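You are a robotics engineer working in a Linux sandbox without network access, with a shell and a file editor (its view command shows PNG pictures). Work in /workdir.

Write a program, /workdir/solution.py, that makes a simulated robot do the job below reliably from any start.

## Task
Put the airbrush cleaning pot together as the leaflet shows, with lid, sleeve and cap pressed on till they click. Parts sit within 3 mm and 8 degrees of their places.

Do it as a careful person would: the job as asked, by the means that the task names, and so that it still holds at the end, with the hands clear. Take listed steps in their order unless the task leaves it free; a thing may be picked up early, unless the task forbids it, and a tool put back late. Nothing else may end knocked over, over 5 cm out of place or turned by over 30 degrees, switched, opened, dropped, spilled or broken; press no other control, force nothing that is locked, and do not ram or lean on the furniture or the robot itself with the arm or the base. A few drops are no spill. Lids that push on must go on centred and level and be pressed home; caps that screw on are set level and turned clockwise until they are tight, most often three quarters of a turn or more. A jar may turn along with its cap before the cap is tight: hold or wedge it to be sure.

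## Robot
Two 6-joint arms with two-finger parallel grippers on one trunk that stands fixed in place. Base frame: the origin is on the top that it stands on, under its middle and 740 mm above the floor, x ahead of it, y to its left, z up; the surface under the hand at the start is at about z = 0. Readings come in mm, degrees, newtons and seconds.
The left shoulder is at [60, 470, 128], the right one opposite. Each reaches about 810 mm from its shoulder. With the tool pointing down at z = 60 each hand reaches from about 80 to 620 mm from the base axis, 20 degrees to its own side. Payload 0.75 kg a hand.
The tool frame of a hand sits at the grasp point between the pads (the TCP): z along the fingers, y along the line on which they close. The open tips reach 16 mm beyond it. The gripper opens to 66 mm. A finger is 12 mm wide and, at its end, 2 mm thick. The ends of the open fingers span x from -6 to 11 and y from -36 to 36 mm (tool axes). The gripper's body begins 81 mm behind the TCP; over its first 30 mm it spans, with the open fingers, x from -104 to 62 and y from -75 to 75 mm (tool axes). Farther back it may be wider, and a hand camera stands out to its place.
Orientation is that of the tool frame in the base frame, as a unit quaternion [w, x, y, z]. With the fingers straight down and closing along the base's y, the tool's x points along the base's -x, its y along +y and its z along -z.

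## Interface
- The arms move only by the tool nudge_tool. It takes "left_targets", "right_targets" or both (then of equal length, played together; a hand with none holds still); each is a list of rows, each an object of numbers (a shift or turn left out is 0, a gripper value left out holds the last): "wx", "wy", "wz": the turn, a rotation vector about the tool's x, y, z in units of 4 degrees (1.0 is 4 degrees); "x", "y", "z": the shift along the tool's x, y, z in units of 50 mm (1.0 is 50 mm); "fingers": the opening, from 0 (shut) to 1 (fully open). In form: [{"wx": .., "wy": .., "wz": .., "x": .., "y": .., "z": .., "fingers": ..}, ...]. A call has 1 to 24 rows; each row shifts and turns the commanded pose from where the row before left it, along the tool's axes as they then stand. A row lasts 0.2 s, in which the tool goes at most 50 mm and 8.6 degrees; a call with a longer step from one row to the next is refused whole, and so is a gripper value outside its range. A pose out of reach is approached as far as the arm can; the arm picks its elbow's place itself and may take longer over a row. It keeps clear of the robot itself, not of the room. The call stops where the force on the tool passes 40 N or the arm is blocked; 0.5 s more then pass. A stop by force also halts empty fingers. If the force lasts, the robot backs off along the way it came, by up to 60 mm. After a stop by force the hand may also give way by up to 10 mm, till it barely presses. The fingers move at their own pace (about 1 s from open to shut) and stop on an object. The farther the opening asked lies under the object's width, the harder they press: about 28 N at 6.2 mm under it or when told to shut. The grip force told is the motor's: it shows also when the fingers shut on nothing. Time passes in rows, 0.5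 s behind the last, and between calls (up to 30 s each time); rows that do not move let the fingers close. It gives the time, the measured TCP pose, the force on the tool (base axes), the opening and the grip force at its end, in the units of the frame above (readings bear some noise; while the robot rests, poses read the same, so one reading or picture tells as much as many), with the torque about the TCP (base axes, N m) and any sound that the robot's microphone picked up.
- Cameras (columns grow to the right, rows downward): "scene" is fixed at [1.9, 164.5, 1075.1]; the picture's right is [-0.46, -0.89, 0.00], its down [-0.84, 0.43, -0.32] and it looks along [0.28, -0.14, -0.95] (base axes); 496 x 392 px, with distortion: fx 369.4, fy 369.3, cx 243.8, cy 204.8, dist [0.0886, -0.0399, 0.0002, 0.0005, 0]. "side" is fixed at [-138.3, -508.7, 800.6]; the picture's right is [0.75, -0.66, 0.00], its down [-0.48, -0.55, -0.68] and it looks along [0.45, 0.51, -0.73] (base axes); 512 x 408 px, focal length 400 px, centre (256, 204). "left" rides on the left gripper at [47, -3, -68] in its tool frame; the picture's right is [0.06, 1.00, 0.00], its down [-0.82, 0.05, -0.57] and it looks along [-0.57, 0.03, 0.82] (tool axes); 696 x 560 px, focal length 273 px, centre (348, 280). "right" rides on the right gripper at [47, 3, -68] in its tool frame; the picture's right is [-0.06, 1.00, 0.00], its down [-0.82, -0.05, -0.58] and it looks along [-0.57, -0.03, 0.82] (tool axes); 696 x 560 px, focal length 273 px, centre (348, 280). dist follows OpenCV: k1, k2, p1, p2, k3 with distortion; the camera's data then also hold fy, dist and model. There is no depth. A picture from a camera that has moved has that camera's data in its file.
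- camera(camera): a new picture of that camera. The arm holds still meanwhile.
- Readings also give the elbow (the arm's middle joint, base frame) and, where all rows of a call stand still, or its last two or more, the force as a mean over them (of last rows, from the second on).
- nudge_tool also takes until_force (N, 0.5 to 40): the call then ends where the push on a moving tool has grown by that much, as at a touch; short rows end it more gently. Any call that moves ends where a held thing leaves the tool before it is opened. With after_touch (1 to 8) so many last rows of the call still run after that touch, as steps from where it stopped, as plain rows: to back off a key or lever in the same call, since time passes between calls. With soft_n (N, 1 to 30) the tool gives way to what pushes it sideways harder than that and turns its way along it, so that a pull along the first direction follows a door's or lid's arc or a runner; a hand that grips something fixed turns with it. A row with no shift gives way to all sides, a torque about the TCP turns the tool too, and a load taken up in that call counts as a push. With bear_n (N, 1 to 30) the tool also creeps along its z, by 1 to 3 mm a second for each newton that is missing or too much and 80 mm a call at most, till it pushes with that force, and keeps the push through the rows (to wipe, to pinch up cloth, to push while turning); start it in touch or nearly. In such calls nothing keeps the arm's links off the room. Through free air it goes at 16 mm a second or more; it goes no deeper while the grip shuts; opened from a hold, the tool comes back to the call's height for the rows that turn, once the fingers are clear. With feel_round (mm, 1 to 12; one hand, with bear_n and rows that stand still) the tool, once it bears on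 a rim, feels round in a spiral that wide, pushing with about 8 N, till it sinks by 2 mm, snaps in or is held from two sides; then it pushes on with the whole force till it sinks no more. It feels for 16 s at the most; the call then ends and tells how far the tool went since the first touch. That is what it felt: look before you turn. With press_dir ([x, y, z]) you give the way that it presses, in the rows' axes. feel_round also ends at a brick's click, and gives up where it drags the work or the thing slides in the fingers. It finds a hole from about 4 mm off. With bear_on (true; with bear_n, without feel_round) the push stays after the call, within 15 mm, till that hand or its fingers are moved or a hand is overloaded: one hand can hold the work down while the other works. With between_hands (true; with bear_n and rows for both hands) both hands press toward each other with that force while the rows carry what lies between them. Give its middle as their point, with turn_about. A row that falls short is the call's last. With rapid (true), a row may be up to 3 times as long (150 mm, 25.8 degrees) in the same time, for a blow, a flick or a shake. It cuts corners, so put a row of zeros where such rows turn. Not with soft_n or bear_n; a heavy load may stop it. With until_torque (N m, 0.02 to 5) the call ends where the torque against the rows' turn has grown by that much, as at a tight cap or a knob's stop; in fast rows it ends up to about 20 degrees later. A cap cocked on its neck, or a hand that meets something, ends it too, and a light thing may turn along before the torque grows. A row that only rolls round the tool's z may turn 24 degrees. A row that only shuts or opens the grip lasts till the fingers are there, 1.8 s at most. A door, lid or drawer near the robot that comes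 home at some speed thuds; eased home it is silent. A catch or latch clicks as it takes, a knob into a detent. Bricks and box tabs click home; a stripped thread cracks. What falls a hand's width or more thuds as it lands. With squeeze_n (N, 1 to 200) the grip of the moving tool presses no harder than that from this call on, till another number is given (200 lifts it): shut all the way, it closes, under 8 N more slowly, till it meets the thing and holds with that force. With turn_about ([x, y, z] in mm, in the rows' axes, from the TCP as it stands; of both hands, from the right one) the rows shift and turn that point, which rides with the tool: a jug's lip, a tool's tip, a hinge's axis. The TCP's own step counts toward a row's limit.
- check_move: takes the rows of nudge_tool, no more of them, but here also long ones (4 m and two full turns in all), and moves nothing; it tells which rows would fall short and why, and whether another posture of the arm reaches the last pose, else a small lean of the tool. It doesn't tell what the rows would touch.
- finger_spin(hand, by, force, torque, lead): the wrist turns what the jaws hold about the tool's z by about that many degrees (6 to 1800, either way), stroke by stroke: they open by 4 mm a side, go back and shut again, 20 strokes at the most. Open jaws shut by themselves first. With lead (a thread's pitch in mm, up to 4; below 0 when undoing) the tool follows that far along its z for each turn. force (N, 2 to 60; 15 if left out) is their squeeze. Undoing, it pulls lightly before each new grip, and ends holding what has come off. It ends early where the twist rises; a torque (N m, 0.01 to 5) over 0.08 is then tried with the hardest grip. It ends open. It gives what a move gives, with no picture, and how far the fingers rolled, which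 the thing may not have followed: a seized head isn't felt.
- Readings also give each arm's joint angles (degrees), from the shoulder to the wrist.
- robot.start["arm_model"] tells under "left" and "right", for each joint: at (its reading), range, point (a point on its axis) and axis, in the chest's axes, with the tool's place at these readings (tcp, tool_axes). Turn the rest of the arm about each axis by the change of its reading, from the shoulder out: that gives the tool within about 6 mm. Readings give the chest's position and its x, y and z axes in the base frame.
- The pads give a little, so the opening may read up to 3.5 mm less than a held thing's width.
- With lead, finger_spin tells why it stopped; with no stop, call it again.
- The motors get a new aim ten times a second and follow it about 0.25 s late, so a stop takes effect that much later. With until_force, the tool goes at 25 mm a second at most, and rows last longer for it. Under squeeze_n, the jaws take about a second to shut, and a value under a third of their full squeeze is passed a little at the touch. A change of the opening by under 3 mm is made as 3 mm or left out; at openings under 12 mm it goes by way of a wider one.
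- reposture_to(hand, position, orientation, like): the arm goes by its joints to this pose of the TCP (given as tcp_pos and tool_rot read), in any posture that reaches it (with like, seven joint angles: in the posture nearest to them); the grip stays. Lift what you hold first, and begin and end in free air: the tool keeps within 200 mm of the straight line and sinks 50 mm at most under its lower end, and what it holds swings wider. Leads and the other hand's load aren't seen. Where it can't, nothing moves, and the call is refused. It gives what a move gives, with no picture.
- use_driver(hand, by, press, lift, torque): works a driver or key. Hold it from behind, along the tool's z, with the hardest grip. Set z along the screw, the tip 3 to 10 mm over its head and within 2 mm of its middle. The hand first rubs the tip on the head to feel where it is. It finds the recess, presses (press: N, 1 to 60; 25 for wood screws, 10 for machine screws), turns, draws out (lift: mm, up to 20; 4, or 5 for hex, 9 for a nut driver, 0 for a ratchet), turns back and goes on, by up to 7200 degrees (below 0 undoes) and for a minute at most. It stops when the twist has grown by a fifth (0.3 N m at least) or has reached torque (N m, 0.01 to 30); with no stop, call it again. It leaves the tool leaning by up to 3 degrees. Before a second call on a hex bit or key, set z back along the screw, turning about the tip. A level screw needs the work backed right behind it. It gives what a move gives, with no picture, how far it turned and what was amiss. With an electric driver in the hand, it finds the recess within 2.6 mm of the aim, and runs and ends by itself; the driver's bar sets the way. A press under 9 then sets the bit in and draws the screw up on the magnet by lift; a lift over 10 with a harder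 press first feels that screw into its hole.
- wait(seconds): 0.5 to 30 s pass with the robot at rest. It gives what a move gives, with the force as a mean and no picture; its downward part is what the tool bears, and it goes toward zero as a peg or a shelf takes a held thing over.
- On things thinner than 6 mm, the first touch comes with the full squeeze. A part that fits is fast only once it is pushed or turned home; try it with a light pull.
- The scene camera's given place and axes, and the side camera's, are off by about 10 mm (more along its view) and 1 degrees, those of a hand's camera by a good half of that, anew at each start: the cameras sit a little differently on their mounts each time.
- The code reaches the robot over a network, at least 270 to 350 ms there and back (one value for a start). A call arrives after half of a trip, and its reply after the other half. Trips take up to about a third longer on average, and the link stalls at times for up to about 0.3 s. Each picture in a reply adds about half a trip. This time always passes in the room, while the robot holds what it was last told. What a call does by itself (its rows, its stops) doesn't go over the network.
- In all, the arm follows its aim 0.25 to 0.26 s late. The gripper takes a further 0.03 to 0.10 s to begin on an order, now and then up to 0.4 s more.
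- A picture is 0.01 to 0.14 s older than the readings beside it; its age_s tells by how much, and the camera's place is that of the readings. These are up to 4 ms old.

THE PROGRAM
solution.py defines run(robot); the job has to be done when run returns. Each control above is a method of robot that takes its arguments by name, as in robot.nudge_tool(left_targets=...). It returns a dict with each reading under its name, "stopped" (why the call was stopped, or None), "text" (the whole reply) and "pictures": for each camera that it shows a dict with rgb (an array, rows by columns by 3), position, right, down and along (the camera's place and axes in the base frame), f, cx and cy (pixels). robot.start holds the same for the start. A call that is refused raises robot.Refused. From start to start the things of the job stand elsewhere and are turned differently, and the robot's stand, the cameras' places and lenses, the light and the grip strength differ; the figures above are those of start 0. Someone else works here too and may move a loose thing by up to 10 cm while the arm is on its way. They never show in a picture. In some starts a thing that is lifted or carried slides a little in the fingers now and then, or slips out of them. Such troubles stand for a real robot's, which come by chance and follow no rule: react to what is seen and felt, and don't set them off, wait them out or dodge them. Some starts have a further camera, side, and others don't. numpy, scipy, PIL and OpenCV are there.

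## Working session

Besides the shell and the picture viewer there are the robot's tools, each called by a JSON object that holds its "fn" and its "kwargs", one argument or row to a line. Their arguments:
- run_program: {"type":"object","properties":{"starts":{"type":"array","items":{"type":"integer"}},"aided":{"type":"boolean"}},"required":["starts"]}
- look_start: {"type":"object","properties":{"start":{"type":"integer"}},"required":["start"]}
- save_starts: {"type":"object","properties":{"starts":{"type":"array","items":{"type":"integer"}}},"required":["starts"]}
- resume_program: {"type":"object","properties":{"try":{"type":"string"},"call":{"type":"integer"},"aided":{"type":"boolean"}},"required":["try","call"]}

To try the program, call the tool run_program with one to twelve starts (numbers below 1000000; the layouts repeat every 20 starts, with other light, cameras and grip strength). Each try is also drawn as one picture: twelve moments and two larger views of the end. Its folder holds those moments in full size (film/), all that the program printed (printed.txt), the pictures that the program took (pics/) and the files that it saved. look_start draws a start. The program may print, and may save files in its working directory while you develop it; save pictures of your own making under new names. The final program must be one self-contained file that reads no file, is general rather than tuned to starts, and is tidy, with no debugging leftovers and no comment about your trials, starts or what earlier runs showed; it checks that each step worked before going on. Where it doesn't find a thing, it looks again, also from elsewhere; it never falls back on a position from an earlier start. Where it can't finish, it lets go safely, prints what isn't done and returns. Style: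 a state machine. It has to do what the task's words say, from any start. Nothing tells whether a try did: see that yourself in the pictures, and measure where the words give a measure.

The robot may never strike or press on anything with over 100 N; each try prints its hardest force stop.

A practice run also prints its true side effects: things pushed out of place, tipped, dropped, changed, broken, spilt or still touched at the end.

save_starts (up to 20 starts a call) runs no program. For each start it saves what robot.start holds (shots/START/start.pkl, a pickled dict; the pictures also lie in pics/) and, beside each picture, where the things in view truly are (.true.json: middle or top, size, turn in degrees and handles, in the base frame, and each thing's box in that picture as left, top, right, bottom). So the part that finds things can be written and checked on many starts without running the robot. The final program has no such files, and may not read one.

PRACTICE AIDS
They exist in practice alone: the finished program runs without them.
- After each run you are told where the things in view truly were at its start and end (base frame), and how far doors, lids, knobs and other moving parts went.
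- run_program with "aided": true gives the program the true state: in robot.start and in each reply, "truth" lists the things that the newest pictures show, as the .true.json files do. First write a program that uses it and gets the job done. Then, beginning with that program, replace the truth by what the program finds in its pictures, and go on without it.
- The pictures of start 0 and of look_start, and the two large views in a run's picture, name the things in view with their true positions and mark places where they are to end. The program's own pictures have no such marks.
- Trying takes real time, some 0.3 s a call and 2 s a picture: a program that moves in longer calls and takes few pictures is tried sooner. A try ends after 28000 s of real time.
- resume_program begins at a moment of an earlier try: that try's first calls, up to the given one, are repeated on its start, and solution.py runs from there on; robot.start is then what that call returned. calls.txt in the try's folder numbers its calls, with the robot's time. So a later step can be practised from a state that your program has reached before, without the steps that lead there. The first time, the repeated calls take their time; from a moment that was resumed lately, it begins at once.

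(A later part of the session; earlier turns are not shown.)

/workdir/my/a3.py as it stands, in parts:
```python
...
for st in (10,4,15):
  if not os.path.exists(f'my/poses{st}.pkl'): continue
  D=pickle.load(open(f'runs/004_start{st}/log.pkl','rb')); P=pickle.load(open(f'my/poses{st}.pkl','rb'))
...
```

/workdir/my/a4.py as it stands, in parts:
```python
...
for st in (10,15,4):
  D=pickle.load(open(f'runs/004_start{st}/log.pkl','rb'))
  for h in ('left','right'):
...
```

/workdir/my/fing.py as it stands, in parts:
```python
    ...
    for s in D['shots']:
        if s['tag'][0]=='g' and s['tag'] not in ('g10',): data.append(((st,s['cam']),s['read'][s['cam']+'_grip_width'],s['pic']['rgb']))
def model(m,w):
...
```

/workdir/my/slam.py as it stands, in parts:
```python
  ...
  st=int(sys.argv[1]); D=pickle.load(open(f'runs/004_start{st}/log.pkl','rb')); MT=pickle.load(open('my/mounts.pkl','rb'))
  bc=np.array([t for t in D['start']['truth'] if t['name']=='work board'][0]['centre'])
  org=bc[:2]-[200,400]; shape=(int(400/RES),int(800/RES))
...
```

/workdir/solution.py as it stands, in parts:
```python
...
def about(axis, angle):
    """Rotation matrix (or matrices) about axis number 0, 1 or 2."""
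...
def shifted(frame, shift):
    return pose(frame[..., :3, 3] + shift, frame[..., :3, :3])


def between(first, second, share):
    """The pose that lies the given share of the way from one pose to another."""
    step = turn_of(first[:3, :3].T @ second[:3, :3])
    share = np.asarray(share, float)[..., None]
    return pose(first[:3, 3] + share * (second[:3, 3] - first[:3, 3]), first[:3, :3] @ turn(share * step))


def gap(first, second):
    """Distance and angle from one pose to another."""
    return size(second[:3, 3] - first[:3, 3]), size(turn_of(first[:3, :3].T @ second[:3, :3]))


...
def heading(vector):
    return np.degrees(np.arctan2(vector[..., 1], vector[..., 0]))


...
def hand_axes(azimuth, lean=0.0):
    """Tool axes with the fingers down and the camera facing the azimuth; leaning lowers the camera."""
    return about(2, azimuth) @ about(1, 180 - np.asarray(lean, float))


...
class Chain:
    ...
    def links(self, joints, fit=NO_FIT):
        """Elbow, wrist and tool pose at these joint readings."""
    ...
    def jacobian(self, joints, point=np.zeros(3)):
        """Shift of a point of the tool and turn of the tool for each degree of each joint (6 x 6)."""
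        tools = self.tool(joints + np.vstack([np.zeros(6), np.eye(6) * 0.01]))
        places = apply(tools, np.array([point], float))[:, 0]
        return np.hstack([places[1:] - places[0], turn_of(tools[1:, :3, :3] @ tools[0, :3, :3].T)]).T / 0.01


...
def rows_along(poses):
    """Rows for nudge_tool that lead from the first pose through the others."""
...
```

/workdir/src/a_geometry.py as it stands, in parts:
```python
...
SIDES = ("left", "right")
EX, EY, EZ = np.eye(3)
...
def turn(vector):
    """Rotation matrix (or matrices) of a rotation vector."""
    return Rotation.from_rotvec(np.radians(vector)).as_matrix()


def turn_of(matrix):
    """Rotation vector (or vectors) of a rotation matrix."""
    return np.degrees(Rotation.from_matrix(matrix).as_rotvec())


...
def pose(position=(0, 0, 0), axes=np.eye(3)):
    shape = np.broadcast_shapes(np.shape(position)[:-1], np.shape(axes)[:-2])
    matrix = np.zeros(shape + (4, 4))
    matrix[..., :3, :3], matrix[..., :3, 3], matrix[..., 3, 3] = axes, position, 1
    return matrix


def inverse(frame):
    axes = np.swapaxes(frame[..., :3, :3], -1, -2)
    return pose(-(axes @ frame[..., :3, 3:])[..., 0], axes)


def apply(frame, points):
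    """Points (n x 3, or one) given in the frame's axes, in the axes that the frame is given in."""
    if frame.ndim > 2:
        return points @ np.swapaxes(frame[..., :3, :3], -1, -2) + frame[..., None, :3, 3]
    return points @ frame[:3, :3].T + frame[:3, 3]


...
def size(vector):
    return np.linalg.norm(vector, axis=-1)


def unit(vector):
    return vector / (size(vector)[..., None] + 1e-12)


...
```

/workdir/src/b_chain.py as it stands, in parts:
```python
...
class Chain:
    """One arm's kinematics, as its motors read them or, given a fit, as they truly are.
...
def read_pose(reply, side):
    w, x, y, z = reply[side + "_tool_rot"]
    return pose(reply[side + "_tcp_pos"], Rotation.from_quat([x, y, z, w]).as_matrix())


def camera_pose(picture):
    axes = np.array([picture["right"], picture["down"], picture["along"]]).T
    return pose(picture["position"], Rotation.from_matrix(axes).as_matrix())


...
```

View /workdir/my/a.png

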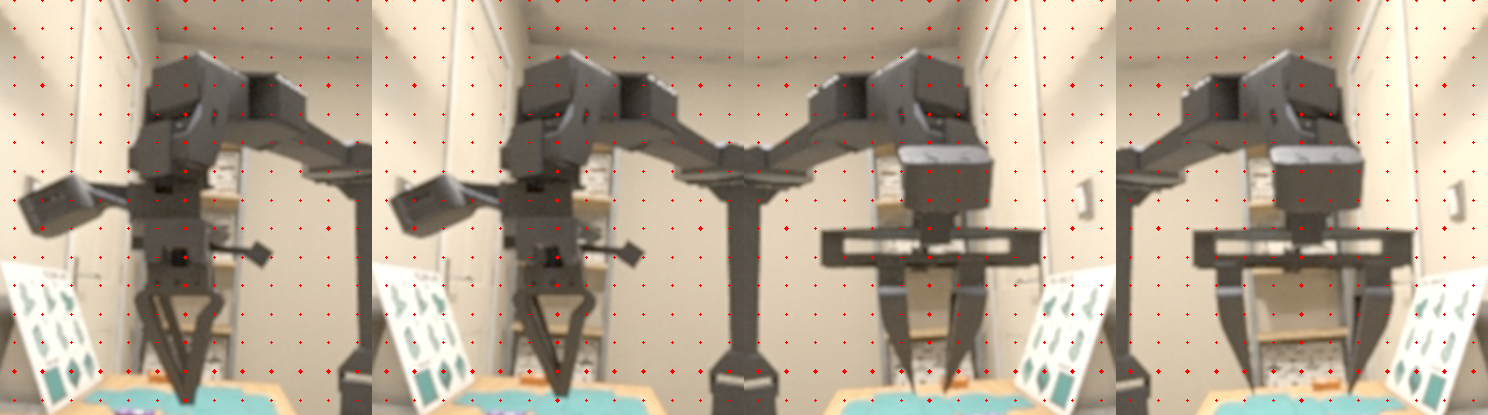

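```bash
cd /workdir
cat > src/c_camera.py <<'E'
# ---------------------------------------------------------------------------- hand cameras

BOARD_Z = 12.0
OPEN = 66.0
FINGERTIPS = np.array([1.7, 0.0, 15.8])
# One finger in tool axes, y counted from its pad: three edges of its outline, and convex pieces that cover it.
FINGER_EDGES = [((13.9, 14.06, -12.57), (7.85, 1.17, 17.29), 14, 0.0, 0.92),
                ((5.14, -0.03, 15.8), (-1.68, -0.08, 15.72), 8, 0.2, 0.8),
                ((-1.68, -0.08, 15.72), (-17.47, 4.36, -27.6), 24, 0.05, 1.0)]
FINGER_CUTS = [(15.9, -1.8, 5.3, -0.1, 1.8), (-12.6, -12.2, 14.2, 2.6, 14.4), (-30.0, -18.8, 20.5, 4.2, 21.0),
               (-50.0, -27.0, 26.5, 4.2, 25.0), (-74.0, -27.0, 22.0, 4.2, 27.0)]


def finger_cuts(opening):
    """Corners of the fingers' cross-sections: finger x section x corner x 3."""
    return np.array([[[(x, way * (opening / 2 + y), z) for x in (x0, x1) for y in (y0, y1)]
                      for z, x0, x1, y0, y1 in FINGER_CUTS] for way in (-1, 1)])


def sample(image, pixels):
    """The image's values at pixel places of any shape."""
    flat = pixels.reshape(-1, pixels.shape[-2], 2).astype(np.float32)
    values = cv2.remap(image, flat, None, cv2.INTER_LINEAR, borderMode=cv2.BORDER_REPLICATE)
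    return values.reshape(pixels.shape[:-1] + image.shape[2:])


def blur(image, width):
    return cv2.GaussianBlur(image, (0, 0), width)


class Lens:
    def __init__(self, picture):
        self.focal = np.array([picture["f"], picture.get("fy", picture["f"])])
        self.centre = np.array([picture["cx"], picture["cy"]]) - 0.5
        self.matrix = np.array([[self.focal[0], 0, self.centre[0]], [0, self.focal[1], self.centre[1]], [0, 0, 1]])
        self.distortion = np.asarray(picture.get("dist", np.zeros(5)), float)

    def pixels(self, points):
        """Pixels of points given in the camera's axes."""
        flat = points[..., :2] / np.maximum(points[..., 2:], 2.0)
        if self.distortion.any():
            square = np.minimum(np.sum(flat ** 2, -1, keepdims=True), 1.5)
            flat = flat * (1 + self.distortion[0] * square + self.distortion[1] * square ** 2)
        return flat * self.focal + self.centre

    def rays(self, pixels):
        flat = (pixels - self.centre) / self.focal
        if self.distortion.any():
            flat = cv2.undistortPoints(pixels.reshape(-1, 1, 2).astype(float), self.matrix, self.distortion)
        return np.concatenate([flat.reshape(pixels.shape), np.ones(pixels.shape[:-1] + (1,))], -1)


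class Rig:
    """What is known of one arm and its camera: the chain's fit (13 numbers) and the mount's correction (6)."""

    SPREAD = np.array([1.2, 1.0, 1.0, 2.5, 2.0, 2.0, 1.5, 1.5, 1.5, 0.4, 0.4, 0.6, 0.6] + [0.25] * 3 + [0.25] * 3)

    def __init__(self, start, side):
        self.side = side
        self.chain = Chain(start, side)
        self.told_mount = inverse(read_pose(start, side)) @ camera_pose(start["pictures"][side])
        self.finger_mount = self.told_mount
        self.values = np.zeros(len(self.SPREAD))

    @property
    def fit(self):
        return self.values[:13]

    def mount(self, values=None):
        """The camera's pose in the tool's axes."""
        change = (self.values if values is None else values)[13:]
        return pose(FINGERTIPS + change[:3], turn(change[3:])) @ pose(-FINGERTIPS) @ self.finger_mount

    def camera(self, joints, values=None):
        values = self.values if values is None else values
        return self.chain.tool(joints, values[:13]) @ self.mount(values)

    def fit_fingers(self, views):
        """Finds the camera's true place on the hand from the outline of the open fingers."""
        lens = views[0].lens
        grey = blur(np.mean([view.rgb.mean(2) for view in views], 0).astype(np.float32), 0.8)
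        points, tangents = [], []
        for way, (first, last, count, low, high) in itertools.product((-1, 1), FINGER_EDGES):
            first, last = ((np.array(end) + EY * OPEN / 2) * (1, way, 1) for end in (first, last))
            points += list(first + np.linspace(low, high, count)[:, None] * (last - first))
            tangents += [way * (last - first)] * count
        points, tangents = np.array(points), unit(np.array(tangents))

        def mount_at(change):
            return pose(self.told_mount[:3, 3] + change[:3], turn(change[3:]) @ self.told_mount[:3, :3])

        def outline(change):
            return outline_pixels(lens, inverse(mount_at(change)), points, tangents)

        normals = outline(np.zeros(6))[1]
        shifts = np.array(list(itertools.product(np.arange(-21, 22, 1.5), repeat=3)))
        pixels = lens.pixels(apply(inverse(self.told_mount), points - shifts[:, None]))
        shade = np.log(grey + 15)
        contrast = np.clip(sample(shade, pixels + 3 * normals) - sample(shade, pixels - 3 * normals), -0.5, 0.7)
        change = np.r_[shifts[contrast.mean(1).argmax()], 0, 0, 0]
        hold = 0.3 / np.array([8, 8, 8, 0.5, 0.5, 0.5])
        for reach in (8, 5, 3, 2, 2):
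            pixels, normals = outline(change)
            steps = np.arange(-reach - 0.75, reach + 0.8, 0.25)
            profile = sample(grey, pixels[:, None] + steps[:, None] * normals[:, None])
            offsets, strength = peak(profile[:, 6:] - profile[:, :-6], steps[3:-3])
            slopes = np.array([np.sum((outline(change + step)[0] - pixels) * normals, 1) / 0.01
                               for step in np.eye(6) * 0.01]).T
            change = change + robust_step(slopes, offsets, strength > 8, reach / 5, hold, -change)
        self.finger_mount = mount_at(change)
        return np.median(np.abs(offsets)) < 0.5


def outline_pixels(lens, frame, points, tangents):
    """Pixels of an outline's points, and its normals there; frame leads into the camera's axes."""
    pixels = lens.pixels(apply(frame, points))
    along = unit(lens.pixels(apply(frame, points + 0.01 * tangents)) - pixels)
    return pixels, along[:, ::-1] * (-1, 1)


def peak(scores, steps):
    """Place and height of each row's highest peak."""
    best = scores.max(1)
    near = np.abs(steps - steps[scores.argmax(1), None]) < 1.8
    weights = np.clip(scores - 0.6 * best[:, None], 0, None) * near + 1e-9
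    return (weights * steps).sum(1) / weights.sum(1), best


def robust_step(slopes, misses, weights, scale, hold, pull):
    """The least-squares step that discounts outliers; hold ties each unknown to its entry of pull."""
    step = np.zeros(slopes.shape[1])
    for softness in (4, 2, 1, 1):
        trust = weights / (1 + ((misses - slopes @ step) / (scale * softness)) ** 2)
        normal = slopes.T @ (slopes * trust[:, None]) + np.diag(hold ** 2)
        step = np.linalg.solve(normal, slopes.T @ (misses * trust) + hold ** 2 * pull)
    return step


class View:
    """A picture, and where the camera truly was when it took it."""

    def __init__(self, picture, rig=None, opening=OPEN):
        self.rig, self.opening = rig, opening
        self.rgb = picture["rgb"]
        self.lens = Lens(picture)
        self.told = camera_pose(picture)
        self.joints = rig.chain.joints(self.told @ inverse(rig.told_mount)) if rig else None
        self.jitter = np.zeros(6)

    @property
    def camera(self):
        if not self.rig:
            return self.told
        camera = self.rig.camera(self.joints)
        return pose(camera[:3, 3] + self.jitter[:3], turn(self.jitter[3:]) @ camera[:3, :3])

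    @property
    def tool(self):
        return self.camera @ inverse(self.rig.mount())

    def pixels(self, points):
        return self.lens.pixels(apply(inverse(self.camera), points))

    def on_level(self, pixels, height=BOARD_Z):
        """Where the pixels' rays meet a level plane."""
        camera = self.camera
        rays = self.lens.rays(pixels) @ camera[:3, :3].T
        return camera[:3, 3] + rays * (height - camera[2, 3]) / np.minimum(rays[..., 2:], -0.05)

    def clear(self, margin=3):
        """Mask of the pixels that the hand's own fingers leave free."""
        mask = np.ones(self.rgb.shape[:2], np.uint8)
        if self.rig:
            for cuts in self.lens.pixels(apply(inverse(self.rig.mount()), finger_cuts(self.opening))):
                for piece in zip(cuts[:-1], cuts[1:]):
                    cv2.fillConvexPoly(mask, cv2.convexHull(np.round(np.vstack(piece)).astype(np.int32)), 0)
        return cv2.erode(mask, np.ones((2 * margin + 1,) * 2, np.uint8), borderValue=0)

    def wood(self):
        """Mask of the pixels that show the board, with its paint specks."""
        red, green, blue = np.moveaxis(blur(self.rgb.astype(np.float32), 1.5) + 4, -1, 0)
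        other = (blue > 0.73 * red) | (red < 90) | (green < 0.55 * red)
        _, labels, stats, _ = cv2.connectedComponentsWithStats(other.astype(np.uint8))
        speck = (stats[:, cv2.CC_STAT_AREA] < 500)[labels] & (green > 75)
        return cv2.erode((~other | speck).astype(np.uint8) & self.clear(), np.ones((7, 7), np.uint8))


E
cat > src/d_calibration.py <<'E'
# ---------------------------------------------------------------------------- calibration on the board's grain

class Grain:
    """The board's fine texture in one view, as it would look from straight above."""

    def __init__(self, view, middle, scale, half):
        self.view, self.scale, self.half = view, scale, half
        self.corner = middle[:2] - (190, 380)
        shape = (int(380 / scale), int(760 / scale))
        camera = view.camera
        plane = np.c_[EX * scale, EY * scale, np.r_[self.corner, BOARD_Z] - camera[:3, 3]]
        self.warp = view.lens.matrix @ camera[:3, :3].T @ plane
        shade = np.log(blur(view.rgb.astype(np.float32), 0.6 * scale) + 10)
        shade = cv2.warpPerspective(shade, self.warp, shape, flags=cv2.INTER_LINEAR | cv2.WARP_INVERSE_MAP)
        mask = cv2.warpPerspective(view.wood(), self.warp, shape, flags=cv2.INTER_NEAREST | cv2.WARP_INVERSE_MAP)
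        depth = self.warp[2, 0] * np.arange(shape[0]) + self.warp[2, 1] * np.arange(shape[1])[:, None] + self.warp[2, 2]
        mask = (mask * (depth > 20) * (depth < 380)).astype(np.float32)
        fine, broad = (blur(shade * mask[..., None], width) / (blur(mask, width)[..., None] + 1e-3) for width in (1, 5))
        self.image = (fine - broad) * mask[..., None]
        self.inner = cv2.erode(mask, np.ones((2 * half + 1,) * 2, np.uint8), borderValue=0) > 0
        detail = sum(cv2.cornerMinEigenVal(channel, half) for channel in cv2.split(self.image)) * self.inner
        tops = (detail == cv2.dilate(detail, np.ones((half + 1,) * 2, np.uint8))) & (detail > 1e-5)
        self.spots = np.argwhere(tops)[np.argsort(-detail[tops])]

    def pixels(self, places):
        return cv2.perspectiveTransform(places[None].astype(float), self.warp)[0]

    def match(self, other, reach, count):
        """Pixels of the same spots of the board in this view and the other one, or None."""
        half, span = self.half, self.half + reach
        padded = cv2.copyMakeBorder(other.image, span, span, span, span, cv2.BORDER_CONSTANT)
        here, there = [], []
        for row, column in self.spots[other.inner[tuple(self.spots.T)]][:count]:
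            patch = self.image[row - half:row + half + 1, column - half:column + half + 1]
            scores = cv2.matchTemplate(padded[row:row + 2 * span + 1, column:column + 2 * span + 1], patch,
                                       cv2.TM_CCOEFF_NORMED)
            _, best, _, (u, v) = cv2.minMaxLoc(scores)
            if best < 0.5 or min(u, v) == 0 or max(u, v) == 2 * reach:
                continue
            s = scores[v - 1:v + 2, u - 1:u + 2]
            mixed = (s[2, 2] + s[0, 0] - s[0, 2] - s[2, 0]) / 4
            curve = np.array([[s[1, 2] + s[1, 0] - 2 * best, mixed], [mixed, s[2, 1] + s[0, 1] - 2 * best]])
            if np.linalg.det(curve) > 1e-6:
                fraction = -np.linalg.solve(curve, [s[1, 2] - s[1, 0], s[2, 1] - s[0, 1]]) / 2
                here.append((column, row))
                there.append(np.array([column + u, row + v]) - reach + np.clip(fraction, -1, 1))
        if len(here) < 10:
            return None
        here, there = np.array(here, float), np.array(there)
        agree = cv2.findHomography(here, there, cv2.RANSAC, 1.5)[1]
        if agree is None or agree.sum() < max(9, 0.3 * len(here)):
            return None
        agree = agree.ravel() > 0
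        return self.view, other.view, self.pixels(here[agree]), other.pixels(there[agree])


class Calibration:
    """Fits both arms' joint offsets and camera mounts so that all pictures of the board agree."""

    JITTER = np.array([0.15] * 3 + [0.03] * 3)

    def __init__(self, rigs, middle):
        self.rigs, self.middle = rigs, middle
        self.grains, self.ties = [], []

    def begin(self, views):
        """Calibrates from scratch, coarse and then fine.  True if both arms are well tied in."""
        for scale, half, reach, count in ((1.6, 11, 34, 40), (1.2, 11, 8, 50), (0.7, 13, 5, 90)):
            self.grains = [Grain(view, self.middle, scale, half) for view in views]
            pairs = {tuple(sorted(pair)) for first, grain in enumerate(self.grains)
                     for pair in itertools.product([first], self.partners(grain))}
            ties = [self.grains[first].match(self.grains[second], reach, count) for first, second in sorted(pairs)]
            self.ties = [tie for tie in ties if tie]
            if not self.ties:
                return False
            miss = self.solve(6, scale)
        tied = [view.rig for view in self.views()]
        across = sum(first.rig is not second.rig for first, second, _, _ in self.ties)
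        return miss < 0.6 and across >= 2 and all(tied.count(rig) >= 5 for rig in self.rigs)

    def add(self, view):
        """Ties a later picture in, which sharpens the fit for the posture that it was taken in."""
        grain = Grain(view, self.middle, self.grains[0].scale, self.grains[0].half)
        ties = [grain.match(self.grains[index], 7, 60) for index in self.partners(grain)]
        if any(ties):
            self.ties += [tie for tie in ties if tie]
            self.solve(2, grain.scale)

    def partners(self, grain):
        """Indices of the views that share most of the board with this one, for each arm."""
        chosen = []
        for rig in self.rigs:
            shared = [(other.inner[tuple(grain.spots.T)].sum(), index) for index, other in enumerate(self.grains)
                      if other.view.rig is rig and other is not grain]
            best = sorted(shared, reverse=True)[:3 if rig is grain.view.rig else 1]
            chosen += [index for count, index in best if count >= 12]
        return chosen

    def views(self):
        return list(dict.fromkeys(view for tie in self.ties for view in tie[:2]))

    def solve(self, rounds, scale):
        views = self.views()
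        count, width = len(views), len(Rig.SPREAD)
        spread = np.r_[np.tile(Rig.SPREAD, 2), np.tile(self.JITTER, count)]
        for left in range(rounds, 0, -1):
            normal, pull, miss = self.normal_equations(views, 0.7 * scale * left)
            chain = np.hstack([np.zeros((6 * count, 2 * width)), np.eye(6 * count)])
            for index, rig in enumerate(self.rigs):
                own = [i for i, view in enumerate(views) if view.rig is rig]
                if own:
                    rows = (6 * np.array(own)[:, None] + np.arange(6)).ravel()
                    chain[rows, index * width:(index + 1) * width] = self.slopes(rig, [views[i] for i in own])
            values = np.concatenate([rig.values for rig in self.rigs] + [view.jitter for view in views])
            values += np.linalg.solve(chain.T @ normal @ chain + np.diag(spread ** -2.0),
                                      chain.T @ pull - values / spread ** 2)
            for rig, own in zip(self.rigs, values[:2 * width].reshape(2, -1)):
                rig.values = own
            for view, own in zip(views, values[2 * width:].reshape(-1, 6)):
                view.jitter = own
        return miss

    @staticmethod
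    def slopes(rig, views):
        """How each view's camera shifts and turns with each of the rig's values."""
        joints = np.array([view.joints for view in views])
        now = rig.camera(joints)
        columns = []
        for step in np.eye(len(rig.values)) * 0.01:
            moved = rig.camera(joints, rig.values + step)
            twist = turn_of(moved[:, :3, :3] @ np.swapaxes(now[:, :3, :3], 1, 2))
            columns.append(np.hstack([moved[:, :3, 3] - now[:, :3, 3], twist]).ravel() / 0.01)
        return np.array(columns).T

    def normal_equations(self, views, softness):
        """For the camera poses: a spot seen in one view, carried over the board into another, must meet itself."""
        cameras = {view: view.camera for view in views}
        normal, pull, misses = np.zeros((6 * len(views),) * 2), np.zeros(6 * len(views)), []
        for first, second, here, there in self.ties:
            rays = first.lens.rays(here) @ cameras[first][:3, :3].T
            out = rays * (BOARD_Z - cameras[first][2, 3]) / rays[:, 2:]
            back = cameras[first][:3, 3] + out - cameras[second][:3, 3]
            local = back @ cameras[second][:3, :3]
            miss = there - second.lens.pixels(local)
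            by_local = np.concatenate([np.tile(np.eye(2), (len(here), 1, 1)), -local[:, :2, None] / local[:, 2:, None]], 2)
            by_spot = by_local * (second.lens.focal / local[:, 2:])[..., None] @ cameras[second][:3, :3].T
            by_first = by_spot @ (np.eye(3) - out[:, :, None] * EZ / out[:, 2:, None])
            slopes = np.concatenate([by_first, np.radians(np.cross(out[:, None], by_first)),
                                     -by_spot, np.radians(np.cross(by_spot, back[:, None]))], 2).reshape(-1, 12)
            trust = np.repeat(1 / (softness ** 2 + np.sum(miss ** 2, 1)), 2)
            index = np.r_[np.arange(6) + 6 * views.index(first), np.arange(6) + 6 * views.index(second)]
            normal[np.ix_(index, index)] += slopes.T @ (slopes * trust[:, None])
            pull[index] += slopes.T @ (miss.ravel() * trust)
            misses.append(size(miss))
        return normal, pull, np.median(np.concatenate(misses))


E
cat > my/ld.py <<'E'
import os; os.environ['OMP_NUM_THREADS']='1'; os.environ['OPENBLAS_NUM_THREADS']='1'
import glob,sys
exec(''.join(open(f).read() for f in sorted(glob.glob('/workdir/src/*.py')))+open('/workdir/my/dev.py').read())
E
cat > my/a6.py <<'E'
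exec(open('my/ld.py').read())
for st in (10,4,15):
    D=pickle.load(open(f'runs/004_start{st}/log.pkl','rb')); P=pickle.load(open(f'my/poses{st}.pkl','rb'))
    bc=np.array([t for t in D['start']['truth'] if t['name']=='work board'][0]['centre'])
    S=[s for s in D['shots'] if s['tag']=='rnd']; out=[]
    for sel in (slice(0,7),slice(7,14),slice(0,26)):
        t0=time.time()
        rigs=[Rig(D['start'],h) for h in SIDES]; V=[]
        for r in rigs:
            v=[View(s['pic'],r) for s in S if s['cam']==r.side][sel]; ok=r.fit_fingers(v); V+=v
        t1=time.time(); C=Calibration(rigs,bc); ok2=C.begin(V); print(st,ok,ok2,len(C.ties),sum(len(t[2]) for t in C.ties),'t %.1f %.1f'%(t1-t0,time.time()-t1))
        for r in rigs: print('   ',r.values)
        out.append(np.array([View(s['pic'],rigs[SIDES.index(s['cam'])]).tool for s in S]))
    print('jitter',np.std([v.jitter for v in V],0))
    for o in out[:2]:
        d=np.c_[o[:,:3,3]-out[2][:,:3,3],turn_of(o[:,:3,:3]@out[2][:,:3,:3].transpose(0,2,1))]
        print('  vs all: mean L',d[:26].mean(0),'R',d[26:].mean(0),'sd',d[:26].std(0),d[26:].std(0))
ims=[]
for st,k in ((10,1),(4,33),(15,2),(10,4)):
    D=pickle.load(open(f'runs/004_start{st}/log.pkl','rb')); s=D['shots'][k]; r=Rig(D['start'],s['cam']); r.fit_fingers([View(x['pic'],r) for x in D['shots'] if x['tag']=='rnd' and x['cam']==s['cam']][:7])
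    v=View(s['pic'],r,s['read'][s['cam']+'_grip_width']); im=((v.rgb/255.)**.6*255).astype(np.uint8); m=v.clear(0); im[m!=cv2.erode(m,np.ones((3,3)))]=(255,0,0); ims.append(im)
cv2.imwrite('my/a.png',np.vstack([np.hstack(ims[:2]),np.hstack(ims[2:])])[:,:,::-1])
E
time python3 my/a6.py
```

```text
10 True True 37 2020 t 0.4 5.1
    [ 1.15 -0.25  0.31 -2.92  0.86  0.28  0.13  2.27 -0.03 -0.06 -0.01 -0.15  0.03 -0.23 -0.73 -0.04  0.36  0.17  0.03]
    [ 0.18  0.71 -0.52  0.78 -0.    1.3  -0.13 -2.27 -1.04  0.15 -0.47 -0.2  -0.47  0.06  0.22 -0.01  0.01  0.09  0.01]
10 True True 39 2237 t 0.4 6.2
    [ 1.11 -0.15  0.35 -2.9   0.81  0.29  0.12  2.44  0.64 -0.15 -0.07 -0.52  0.36 -0.08 -0.39 -0.23  0.34  0.19  0.02]
    [ 0.15  0.49 -0.39  0.78 -0.1   1.31 -0.12 -2.44 -0.64  0.02 -0.41 -0.2  -0.33 -0.08  0.21  0.04 -0.02  0.12  0.01]
10 True True 170 10129 t 0.8 27.3
    [ 1.12 -0.11  0.33 -2.91  0.8   0.29  0.12  2.62  0.41 -0.16 -0.07 -0.32  0.37 -0.23 -0.76 -0.21  0.32  0.18  0.03]
    [ 0.14  0.68 -0.5   0.77 -0.06  1.3  -0.12 -2.62 -0.93  0.14 -0.45 -0.11 -0.59 -0.03  0.39  0.01 -0.    0.12  0.01]
jitter [0.08 0.07 0.08 0.01 0.01 0.01]
  vs all: mean L [-0.14  0.1   0.02  0.02  0.01  0.03] R [-0.28  0.54 -0.16 -0.02  0.03  0.03] sd [0.11 0.04 0.04 0.01 0.01 0.01] [0.06 0.05 0.05 0.01 0.01 0.01]
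  vs all: mean L [-0.18 -0.01  0.16  0.02 -0.01 -0.02] R [-0.21  0.2   0.18 -0.02 -0.02 -0.  ] sd [0.03 0.04 0.04 0.   0.   0.  ] [0.02 0.04 0.08 0.01 0.02 0.01]
4 True True 41 2269 t 0.5 6.5
    [ 1.02 -0.13  0.43 -1.98  0.14 -0.48  0.1   1.69 -0.13 -0.03 -0.13 -0.25 -0.12 -0.29 -0.63  0.14  0.16  0.16  0.01]
    [ 0.03 -0.39 -0.26  1.28 -1.1  -0.31 -0.1  -1.69 -0.2   0.05  0.55 -0.3  -0.49 -0.29  0.28  0.2  -0.18  0.02 -0.01]
4 True True 41 2346 t 0.4 6.3
    [ 1.03  0.01  0.36 -1.97  0.21 -0.43  0.1   1.28 -0.47 -0.17 -0.2  -0.45 -0.31 -0.05 -0.4   0.28  0.23  0.2   0.01]
    [ 0.05 -0.47 -0.24  1.37 -1.02 -0.29 -0.1  -1.28 -1.04  0.    0.5  -0.26  0.08 -0.27  0.16 -0.   -0.19 -0.01 -0.01]
4 True True 177 11157 t 0.6 28.1
    [ 1.04 -0.05  0.38 -1.99  0.16 -0.45  0.1   1.57  0.04 -0.08 -0.12 -0.43 -0.34 -0.27 -0.82  0.47  0.16  0.18  0.02]
    [ 0.03 -0.42 -0.28  1.34 -1.07 -0.31 -0.1  -1.57 -0.79  0.03  0.53 -0.4  -0.43 -0.51  0.49  0.15 -0.17  0.04 -0.02]
jitter [0.08 0.08 0.08 0.01 0.01 0.01]
  vs all: mean L [-0.06 -0.03 -0.04  0.01 -0.03  0.02] R [ 0.18 -0.19  0.38 -0.03 -0.02  0.01] sd [0.03 0.06 0.04 0.01 0.01 0.  ] [0.04 0.05 0.05 0.01 0.01 0.01]
  vs all: mean L [-0.09 -0.18 -0.09 -0.   -0.05 -0.03] R [-0.14  0.57 -0.15 -0.06  0.01 -0.  ] sd [0.02 0.02 0.06 0.01 0.02 0.01] [0.04 0.05 0.12 0.01 0.01 0.01]
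15 True True 38 2359 t 0.4 5.7
    [-0.84 -0.35  0.16  2.99  1.3   1.07 -0.1  -1.09  0.39  0.2   0.36  0.18  0.47 -0.45  0.66  0.01  0.16  0.01 -0.  ]
    [-0.24  0.09 -0.25  0.98  1.27 -2.68  0.1   1.09 -0.13  0.17  0.18 -0.1  -0.26  0.32  0.13  0.15 -0.1  -0.03 -0.05]
15 True True 37 2311 t 0.4 6.0
    [-0.83 -0.23  0.24  2.98  1.26  1.01 -0.1  -1.39  0.28  0.05  0.25  0.35 -0.24 -0.4   0.52  0.21  0.16  0.06  0.  ]
    [-0.19 -0.1  -0.3   1.    1.34 -2.72  0.1   1.39 -0.39  0.03  0.23 -0.27 -0.2   0.38  0.04  0.24 -0.1   0.03 -0.04]
15 True True 165 11782 t 0.7 27.6
    [-0.82 -0.35  0.16  3.01  1.29  1.11 -0.11 -1.5   0.69  0.21  0.38 -0.16  0.11 -0.62  0.77  0.07  0.18  0.01 -0.01]
    [-0.28 -0.04 -0.31  0.99  1.34 -2.71  0.11  1.5  -0.32  0.08  0.22 -0.19 -0.12  0.62  0.22  0.37 -0.11 -0.01 -0.05]
jitter [0.07 0.08 0.09 0.01 0.01 0.01]
  vs all: mean L [ 0.05 -0.01  0.07 -0.01  0.02  0.03] R [-0.3  -0.33 -0.21 -0.01  0.02  0.02] sd [0.07 0.08 0.04 0.01 0.01 0.  ] [0.06 0.06 0.04 0.01 0.02 0.01]
  vs all: mean L [-0.44  0.38  0.3  -0.04 -0.    0.09] R [-0.7   0.16 -0.04  0.01 -0.02  0.11] sd [0.07 0.11 0.05 0.02 0.03 0.01] [0.12 0.09 0.02 0.01 0.01 0.  ]
real	2m5.081s
user	2m5.559s
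sys	0m2.298s
```

View /workdir/my/a.png

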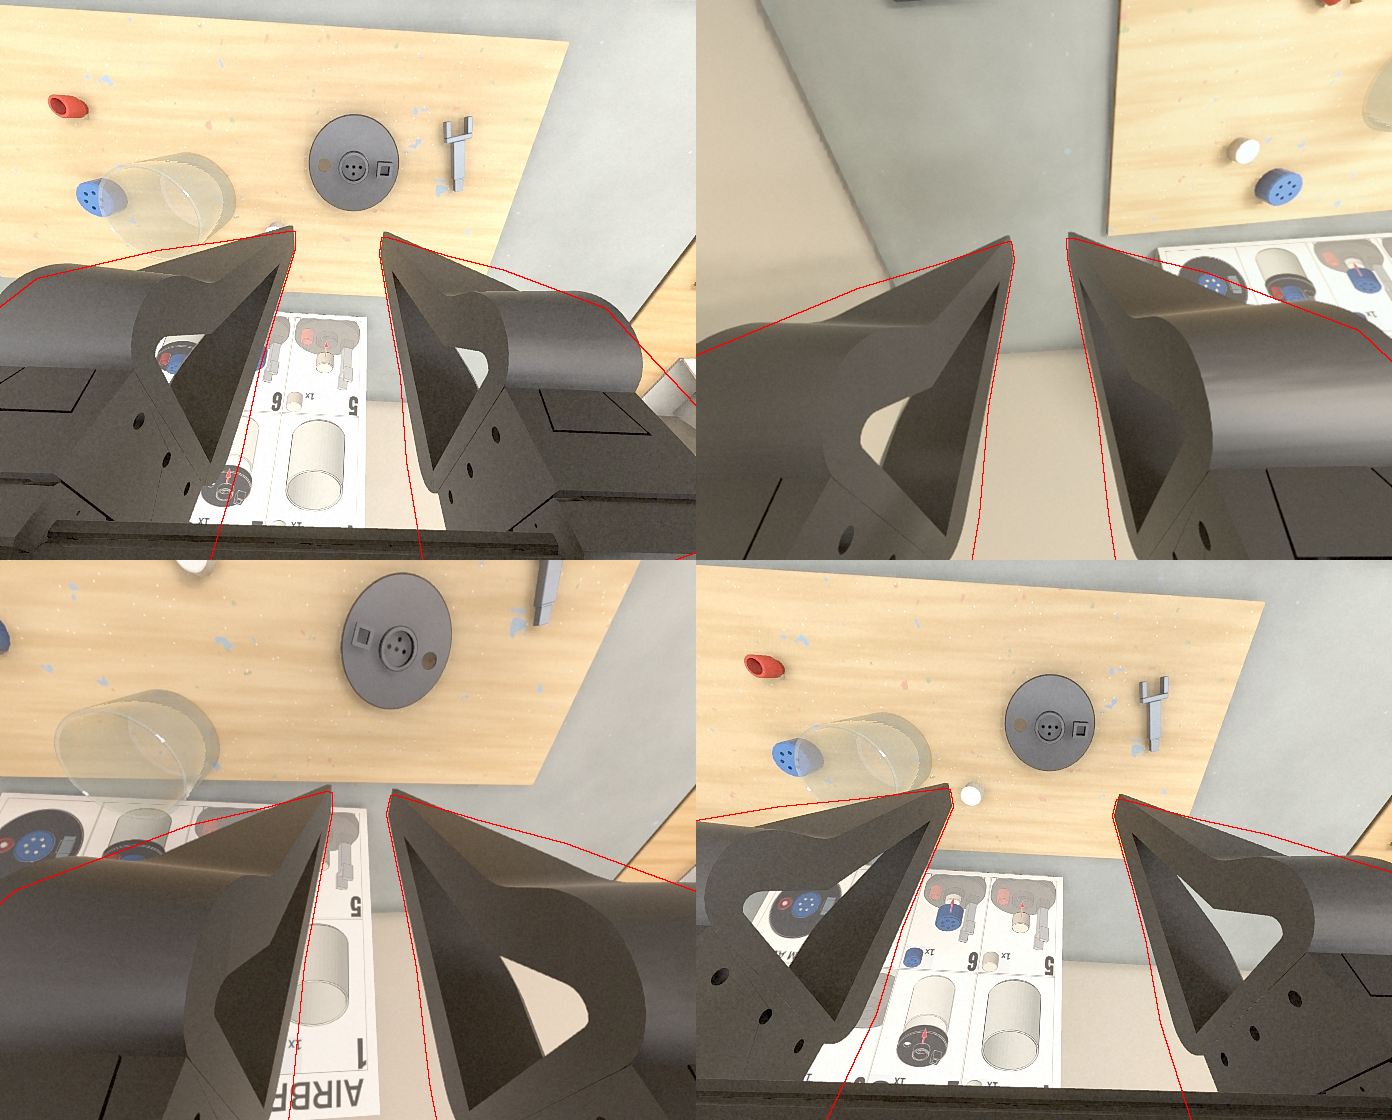

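```bash
cd /workdir; python3 - <<'E'
p='src/c_camera.py'; s=open(p).read()
s=s.replace("FINGERTIPS = np.array([1.7, 0.0, 15.8])","FINGERTIPS = np.array([2.5, 0.0, 15.8])")
s=s.replace("""[(15.9, -1.8, 5.3, -0.1, 1.8), (-12.6, -12.2, 14.2, 2.6, 14.4), (-30.0, -18.8, 20.5, 4.2, 21.0),
               (-50.0, -27.0, 26.5, 4.2, 25.0), (-74.0, -27.0, 22.0, 4.2, 27.0)]""","""[(15.9, -1.8, 7.0, -0.1, 1.6), (-12.6, -12.2, 14.2, 2.6, 14.4), (-30.0, -18.8, 19.5, 4.4, 20.0),
               (-48.0, -26.0, 28.0, 5.5, 25.0), (-74.0, -27.0, 22.0, 5.5, 27.0)]""")
s=s.replace('''the chain's fit (13 numbers) and the mount's correction (6)."""''','''the chain's fit (13), the hand's shift (3), the camera's turn (3)."""''')
s=s.replace("[0.25] * 3 + [0.25] * 3","[0.6] * 3 + [0.25] * 3")
a=s.index("    @property\n    def fit(self)"); b=s.index("    def fit_fingers")
s=s[:a]+'''    def tool(self, joints, values=None):
        """The tool's true pose at these joint readings."""
        values = self.values if values is None else values
        return self.chain.tool(joints, values[:13]) @ pose(values[13:16])

    def joints(self, tool):
        """The joint readings at which the tool truly has this pose."""
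        return self.chain.joints(tool @ pose(-self.values[13:16]), self.values[:13])

    def mount(self, values=None):
        """The camera's pose in the tool's axes."""
        values = self.values if values is None else values
        return pose(FINGERTIPS, turn(values[16:])) @ pose(-FINGERTIPS) @ self.finger_mount

    def camera(self, joints, values=None):
        return self.tool(joints, values) @ self.mount(values)

'''+s[b:]
open(p,'w').write(s)
E
cat > src/e_arm.py <<'E'
# ---------------------------------------------------------------------------- moving the arms

class Trouble(Exception):
    """A step has not worked."""


class Link:
    """The robot, with its latest readings and all that it has heard."""

    def __init__(self, robot):
        self.robot, self.reply, self.heard = robot, robot.start, []

    def call(self, control, **arguments):
        try:
            reply = getattr(self.robot, control)(**arguments)
        except self.robot.Refused as refusal:
            raise Trouble(f"{control} was refused: {refusal}") from refusal
        if "time" in reply:
            self.reply = reply
        self.heard += [line for line in reply["text"].splitlines() if line.startswith("sound")]
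        return reply

    def picture(self, camera):
        return self.call("camera", camera=camera)["pictures"][camera]


class Arm:
    """Moves one arm to true poses, making up for the droop and the friction of its joints."""

    FRICTION = np.array([0.19, 0.92, 0.42, 0.14, 0.21, 0.21])
    DROOP = np.array([0.0, 1.3, 0.7, 0.0, 0.0, 0.0]) / 500

    def __init__(self, link, side):
        self.link, self.side = link, side
        self.rig = Rig(link.reply, side)
        self.chain = self.rig.chain
        self.play = np.zeros(6)
        self.aim = self.joints - self.droop(self.joints)

    @property
    def joints(self):
        return self.chain.joints(read_pose(self.link.reply, self.side))

    @property
    def tool(self):
        return self.rig.tool(self.joints)

    @property
    def opening(self):
        return self.link.reply[self.side + "_grip_width"]

    @property
    def force(self):
        return np.array(self.link.reply[self.side + "_wrist_force"])

    def droop(self, joints):
        elbow, _, tool = self.chain.links(joints)
        lever = size(tool[:2, 3] - self.chain.shoulder[:2])
        return self.DROOP * (0, lever, lever - (elbow - self.chain.shoulder) @ about(2, joints[0])[:, 0], 0, 0, 0)

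    def look(self):
        return View(self.link.picture(self.side), self.rig, self.opening)

    def send(self, aims, pace=1.0, pause=0, **options):
        """Leads the command through these joint angles.  Returns why it was stopped, or None."""
        path = [self.aim]
        for aim in aims:
            probes = self.chain.tool(np.linspace(path[-1], aim, 9))
            steps = np.array([gap(*pair) for pair in zip(probes, probes[1:])]).max(0) * 8
            path += list(np.linspace(path[-1], aim, 1 + max(1, int(np.ceil(max(steps / (36, 7)) / pace))))[1:])
        path += path[-1:] * pause
        rows = rows_along(self.chain.tool(np.array(path)))
        for first in range(0, len(rows), 24):
            reply = self.link.call("nudge_tool", **{self.side + "_targets": rows[first:first + 24]}, **options)
            if reply["stopped"]:
                self.play = np.zeros(6)
                self.aim = self.joints - self.droop(self.joints)
                return reply["stopped"]
        self.aim = path[-1]
        return None

    def follow(self, path, pace=1.0, pause=1):
        """Moves in free air through these joint readings."""
        aims, last, play = [], self.joints, self.play
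        for joints in path:
            way = np.clip((joints - last) / 0.06, -1, 1)
            play = play + np.abs(way) * (np.sign(way) * self.FRICTION - play)
            aims.append(joints - self.droop(joints) + play)
            step, last = joints - last, joints
        stopped = self.send(aims, pace, pause)
        if stopped:
            raise Trouble(f"the {self.side} arm was stopped: {stopped}")
        wound = np.clip(self.aim + self.droop(self.joints) - self.joints, -self.FRICTION, self.FRICTION)
        self.play = np.where(np.abs(step) > 1.0, np.sign(step) * self.FRICTION, wound)
        self.aim = self.joints - self.droop(self.joints) + self.play

    def line(self, target, pace=1.0, pause=1):
        """Moves the tool straight to a pose."""
        start = self.tool
        count = 1 + int(max(np.array(gap(start, target)) / (15, 6)))
        self.follow(self.rig.joints(between(start, target, np.arange(1, count + 1) / count)), pace, pause)

    def settle(self, target, point=FINGERTIPS, within=(0.5, 0.5, 1.0), tries=8):
        """Corrects until a point of the tool is where it would be at the target pose.  Returns the miss."""
        for left in range(tries, -1, -1):
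            tool = self.tool
            miss = apply(target, point) - apply(tool, point)
            twist = turn_of(target[:3, :3] @ tool[:3, :3].T)
            if not left or size(miss / within) < 1 and size(twist) < 1.0:
                return miss
            slopes = self.chain.jacobian(self.joints, point)
            if size(twist) > 0.8:
                step = np.linalg.solve(slopes, np.r_[miss, twist])
            else:
                step = np.r_[np.linalg.solve(slopes[:3, :3], miss), 0, 0, 0]
            self.follow([self.joints + step], pause=0)

    def fingers(self, opening, **options):
        self.link.call("nudge_tool", **{self.side + "_targets": [{"fingers": opening / OPEN}]}, **options)


E
cat > my/e4.py <<'E'
def calib(robot,link,arms,mid,log):
    for a in arms:
        sg=1 if a.side=='left' else -1
        a.line(shifted(a.tool,[0,0,max(0,260-a.tool[2,3])])); a.follow([a.rig.joints(pose([260,400*sg,260],hand_axes(-20*sg)))])
    V=[]
    for a in arms:
        sg=1 if a.side=='left' else -1; vs=[]
        for dx,dy,z,az,lean,roll in ((0,230,200,40,-10,0),(-20,190,145,-20,-22,8),(40,130,150,55,15,-10),(-40,70,150,-35,10,0),(20,10,190,0,25,12),(-10,-20,160,35,40,0),(30,110,200,10,-12,-10)):
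            p=np.array([mid[0]+dx,mid[1]+sg*dy,z]); T=pose(p,hand_axes(heading(p-a.chain.shoulder)+sg*az,lean)@about(0,sg*roll))
            a.follow([a.rig.joints(T)],pause=2); vs.append(a.look())
        a.follow([a.rig.joints(pose([260,400*sg,260],hand_axes(-20*sg)))])
        log('fingers',a.rig.fit_fingers(vs)); V+=vs
    C=Calibration([a.rig for a in arms],mid); log('calib',C.begin(V),len(C.ties))
    for a in arms: log(a.rig.values)
    return C,V
def run(robot):
    f=open('log.txt','w'); log=lambda *a:print(*a,file=f,flush=True)
    link=Link(robot); arms=[Arm(link,h) for h in SIDES]
    T={t['name']:t for t in robot.start['truth']}
    mid=np.array(T['work board']['centre'])
    C,V=calib(robot,link,arms,mid,log); shots=[]
    rng=np.random.default_rng(0)
    for a in arms:
        sg=1 if a.side=='left' else -1
        for k in range(5):
            p=np.array([mid[0]+rng.uniform(-60,60),sg*rng.uniform(-20,60),170]); G=pose(p,hand_axes(heading(p-a.chain.shoulder)+rng.uniform(-40,40),rng.uniform(20,55)))
            a.follow([a.rig.joints(shifted(G,[0,0,40])),a.rig.joints(shifted(G,[0,0,15]))]); log('arrive',apply(G,FINGERTIPS)+[0,0,15]-apply(a.tool,FINGERTIPS))
            for dz in (8,3,0,-3):
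                a.line(shifted(G,[0,0,dz]),pause=0); out=[]
                for i in range(6):
                    m=a.settle(shifted(G,[0,0,dz]),tries=min(i,1)); out.append(m)
                    if size(m/(.5,.5,1))<1: break
                log('  ',dz,*out,gap(G,a.tool)[1].round(2))
        names=('pot lid','forked rest') if sg>0 else ('glass jar','rubber inlet sleeve','filter cap','felt filter')
        for n in names:
            c=np.array(T[n]['centre']); top=T[n]['foot_top_z'][1]
            for az,lean,fw,up in ((-45,0,35,32),(45,38,0,35),(-30,42,10,32),(40,-10,45,35),(0,20,25,35)):
                if n=='glass jar': fw+=25; up+=10
                az=heading(c-a.chain.shoulder)+az; p=np.r_[c[:2]+fw*about(2,az)[:2,0],top+up]; G=pose(p,hand_axes(az,lean))
                q=a.rig.joints(shifted(G,[0,0,150-min(p[2],150)]))
                jar=np.array(T['glass jar']['centre'])
                pts=apply(G,np.array([[0,0,0],[0,60,-50],[0,-60,-50],[0,76,-80],[0,-76,-80],[60,0,-70],[-110,0,-100],[0,36,10],[0,-36,10.]]))
                if q[2]<25 or abs(q[4])<18 or ((size(pts[:,:2]-jar[:2])<75)&(pts[:,2]<112)).any(): continue
                a.follow([q]); a.line(G,pause=3); v=a.look(); C.add(v); shots.append((n,v)); log(n,v.jitter)
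                a.line(shifted(G,[0,0,150-min(p[2],150)]))
        a.follow([a.rig.joints(pose([260,400*sg,260],hand_axes(-20*sg)))])
    for a in arms: log(a.rig.values)
    pickle.dump(dict(truth=T,start=dict(robot.start),rigs=[vars(a.rig)|{'chain':None} for a in arms],views=[(n,v.rig.side,v.rgb,v.told,v.jitter,v.opening) for n,v in [('cal',v) for v in V]+shots]),open('log.pkl','wb'))
E
cat src/*.py my/dev.py my/e4.py > solution.py
```

```text
(no output)
```

{"fn": "run_program", "kwargs": {
  "starts": [10,4],
  "aided": true
}}

```text
start 10: the program ran to its end; ended at 478 s after 321 calls; force stops 0; side effects: none; picture: runs/006_start10/film.png
truly, at the start (base frame, mm): glass jar middle [361.0, -18.0, 57.0], turned 101.0 degrees; forked rest middle [302.0, 271.0, 18.0], turned -164.0 degrees; felt filter middle [402.0, 72.0, 22.0], turned -23.0 degrees; pot lid middle [318.0, 160.0, 26.0], turned -89.0 degrees; rubber inlet sleeve middle [282.0, -120.0, 26.0], turned -89.0 degrees; filter cap middle [371.0, -126.0, 24.0], turned 159.0 degrees; work board middle [351.0, 11.0, 12.0], turned -89.0 degrees; cleaning pot leaflet middle [633.0, -12.0, 133.0], turned -90.0 degrees
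truly, at the end (base frame, mm): glass jar middle [361.0, -18.0, 57.0], turned 101.0 degrees; forked rest middle [302.0, 271.0, 18.0], turned -164.0 degrees; felt filter middle [402.0, 72.0, 22.0], turned -23.0 degrees; pot lid middle [318.0, 160.0, 26.0], turned -89.0 degrees; rubber inlet sleeve middle [282.0, -120.0, 26.0], turned -89.0 degrees; filter cap middle [371.0, -126.0, 24.0], turned 159.0 degrees; display stand box middle [422.0, 674.0, 8.0], turned -92.0 degrees

start 4: the program ran to its end; ended at 573 s after 357 calls; force stops 0; side effects: none; picture: runs/006_start4/film.png
truly, at the start (base frame, mm): glass jar middle [250.0, -8.0, 57.0], turned -129.0 degrees; forked rest middle [200.0, 289.0, 18.0], turned -164.0 degrees; felt filter middle [303.0, -166.0, 22.0], turned 126.0 degrees; pot lid middle [214.0, 155.0, 26.0], turned 15.0 degrees; rubber inlet sleeve middle [175.0, -136.0, 21.0], turned 155.0 degrees; filter cap middle [348.0, -108.0, 24.0], turned 179.0 degrees; work board middle [251.0, 29.0, 12.0], turned -89.0 degrees; cleaning pot leaflet middle [529.0, -22.0, 133.0], turned -90.0 degrees
truly, at the end (base frame, mm): glass jar middle [250.0, -8.0, 57.0], turned -129.0 degrees; forked rest middle [200.0, 289.0, 18.0], turned -164.0 degrees; felt filter middle [303.0, -166.0, 22.0], turned 126.0 degrees; pot lid middle [168.0, 98.0, 26.0], turned 15.0 degrees; rubber inlet sleeve middle [175.0, -136.0, 21.0], turned 155.0 degrees; filter cap middle [348.0, -108.0, 24.0], turned 179.0 degrees; display stand box middle [322.0, 674.0, 8.0], turned -92.0 degrees
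```

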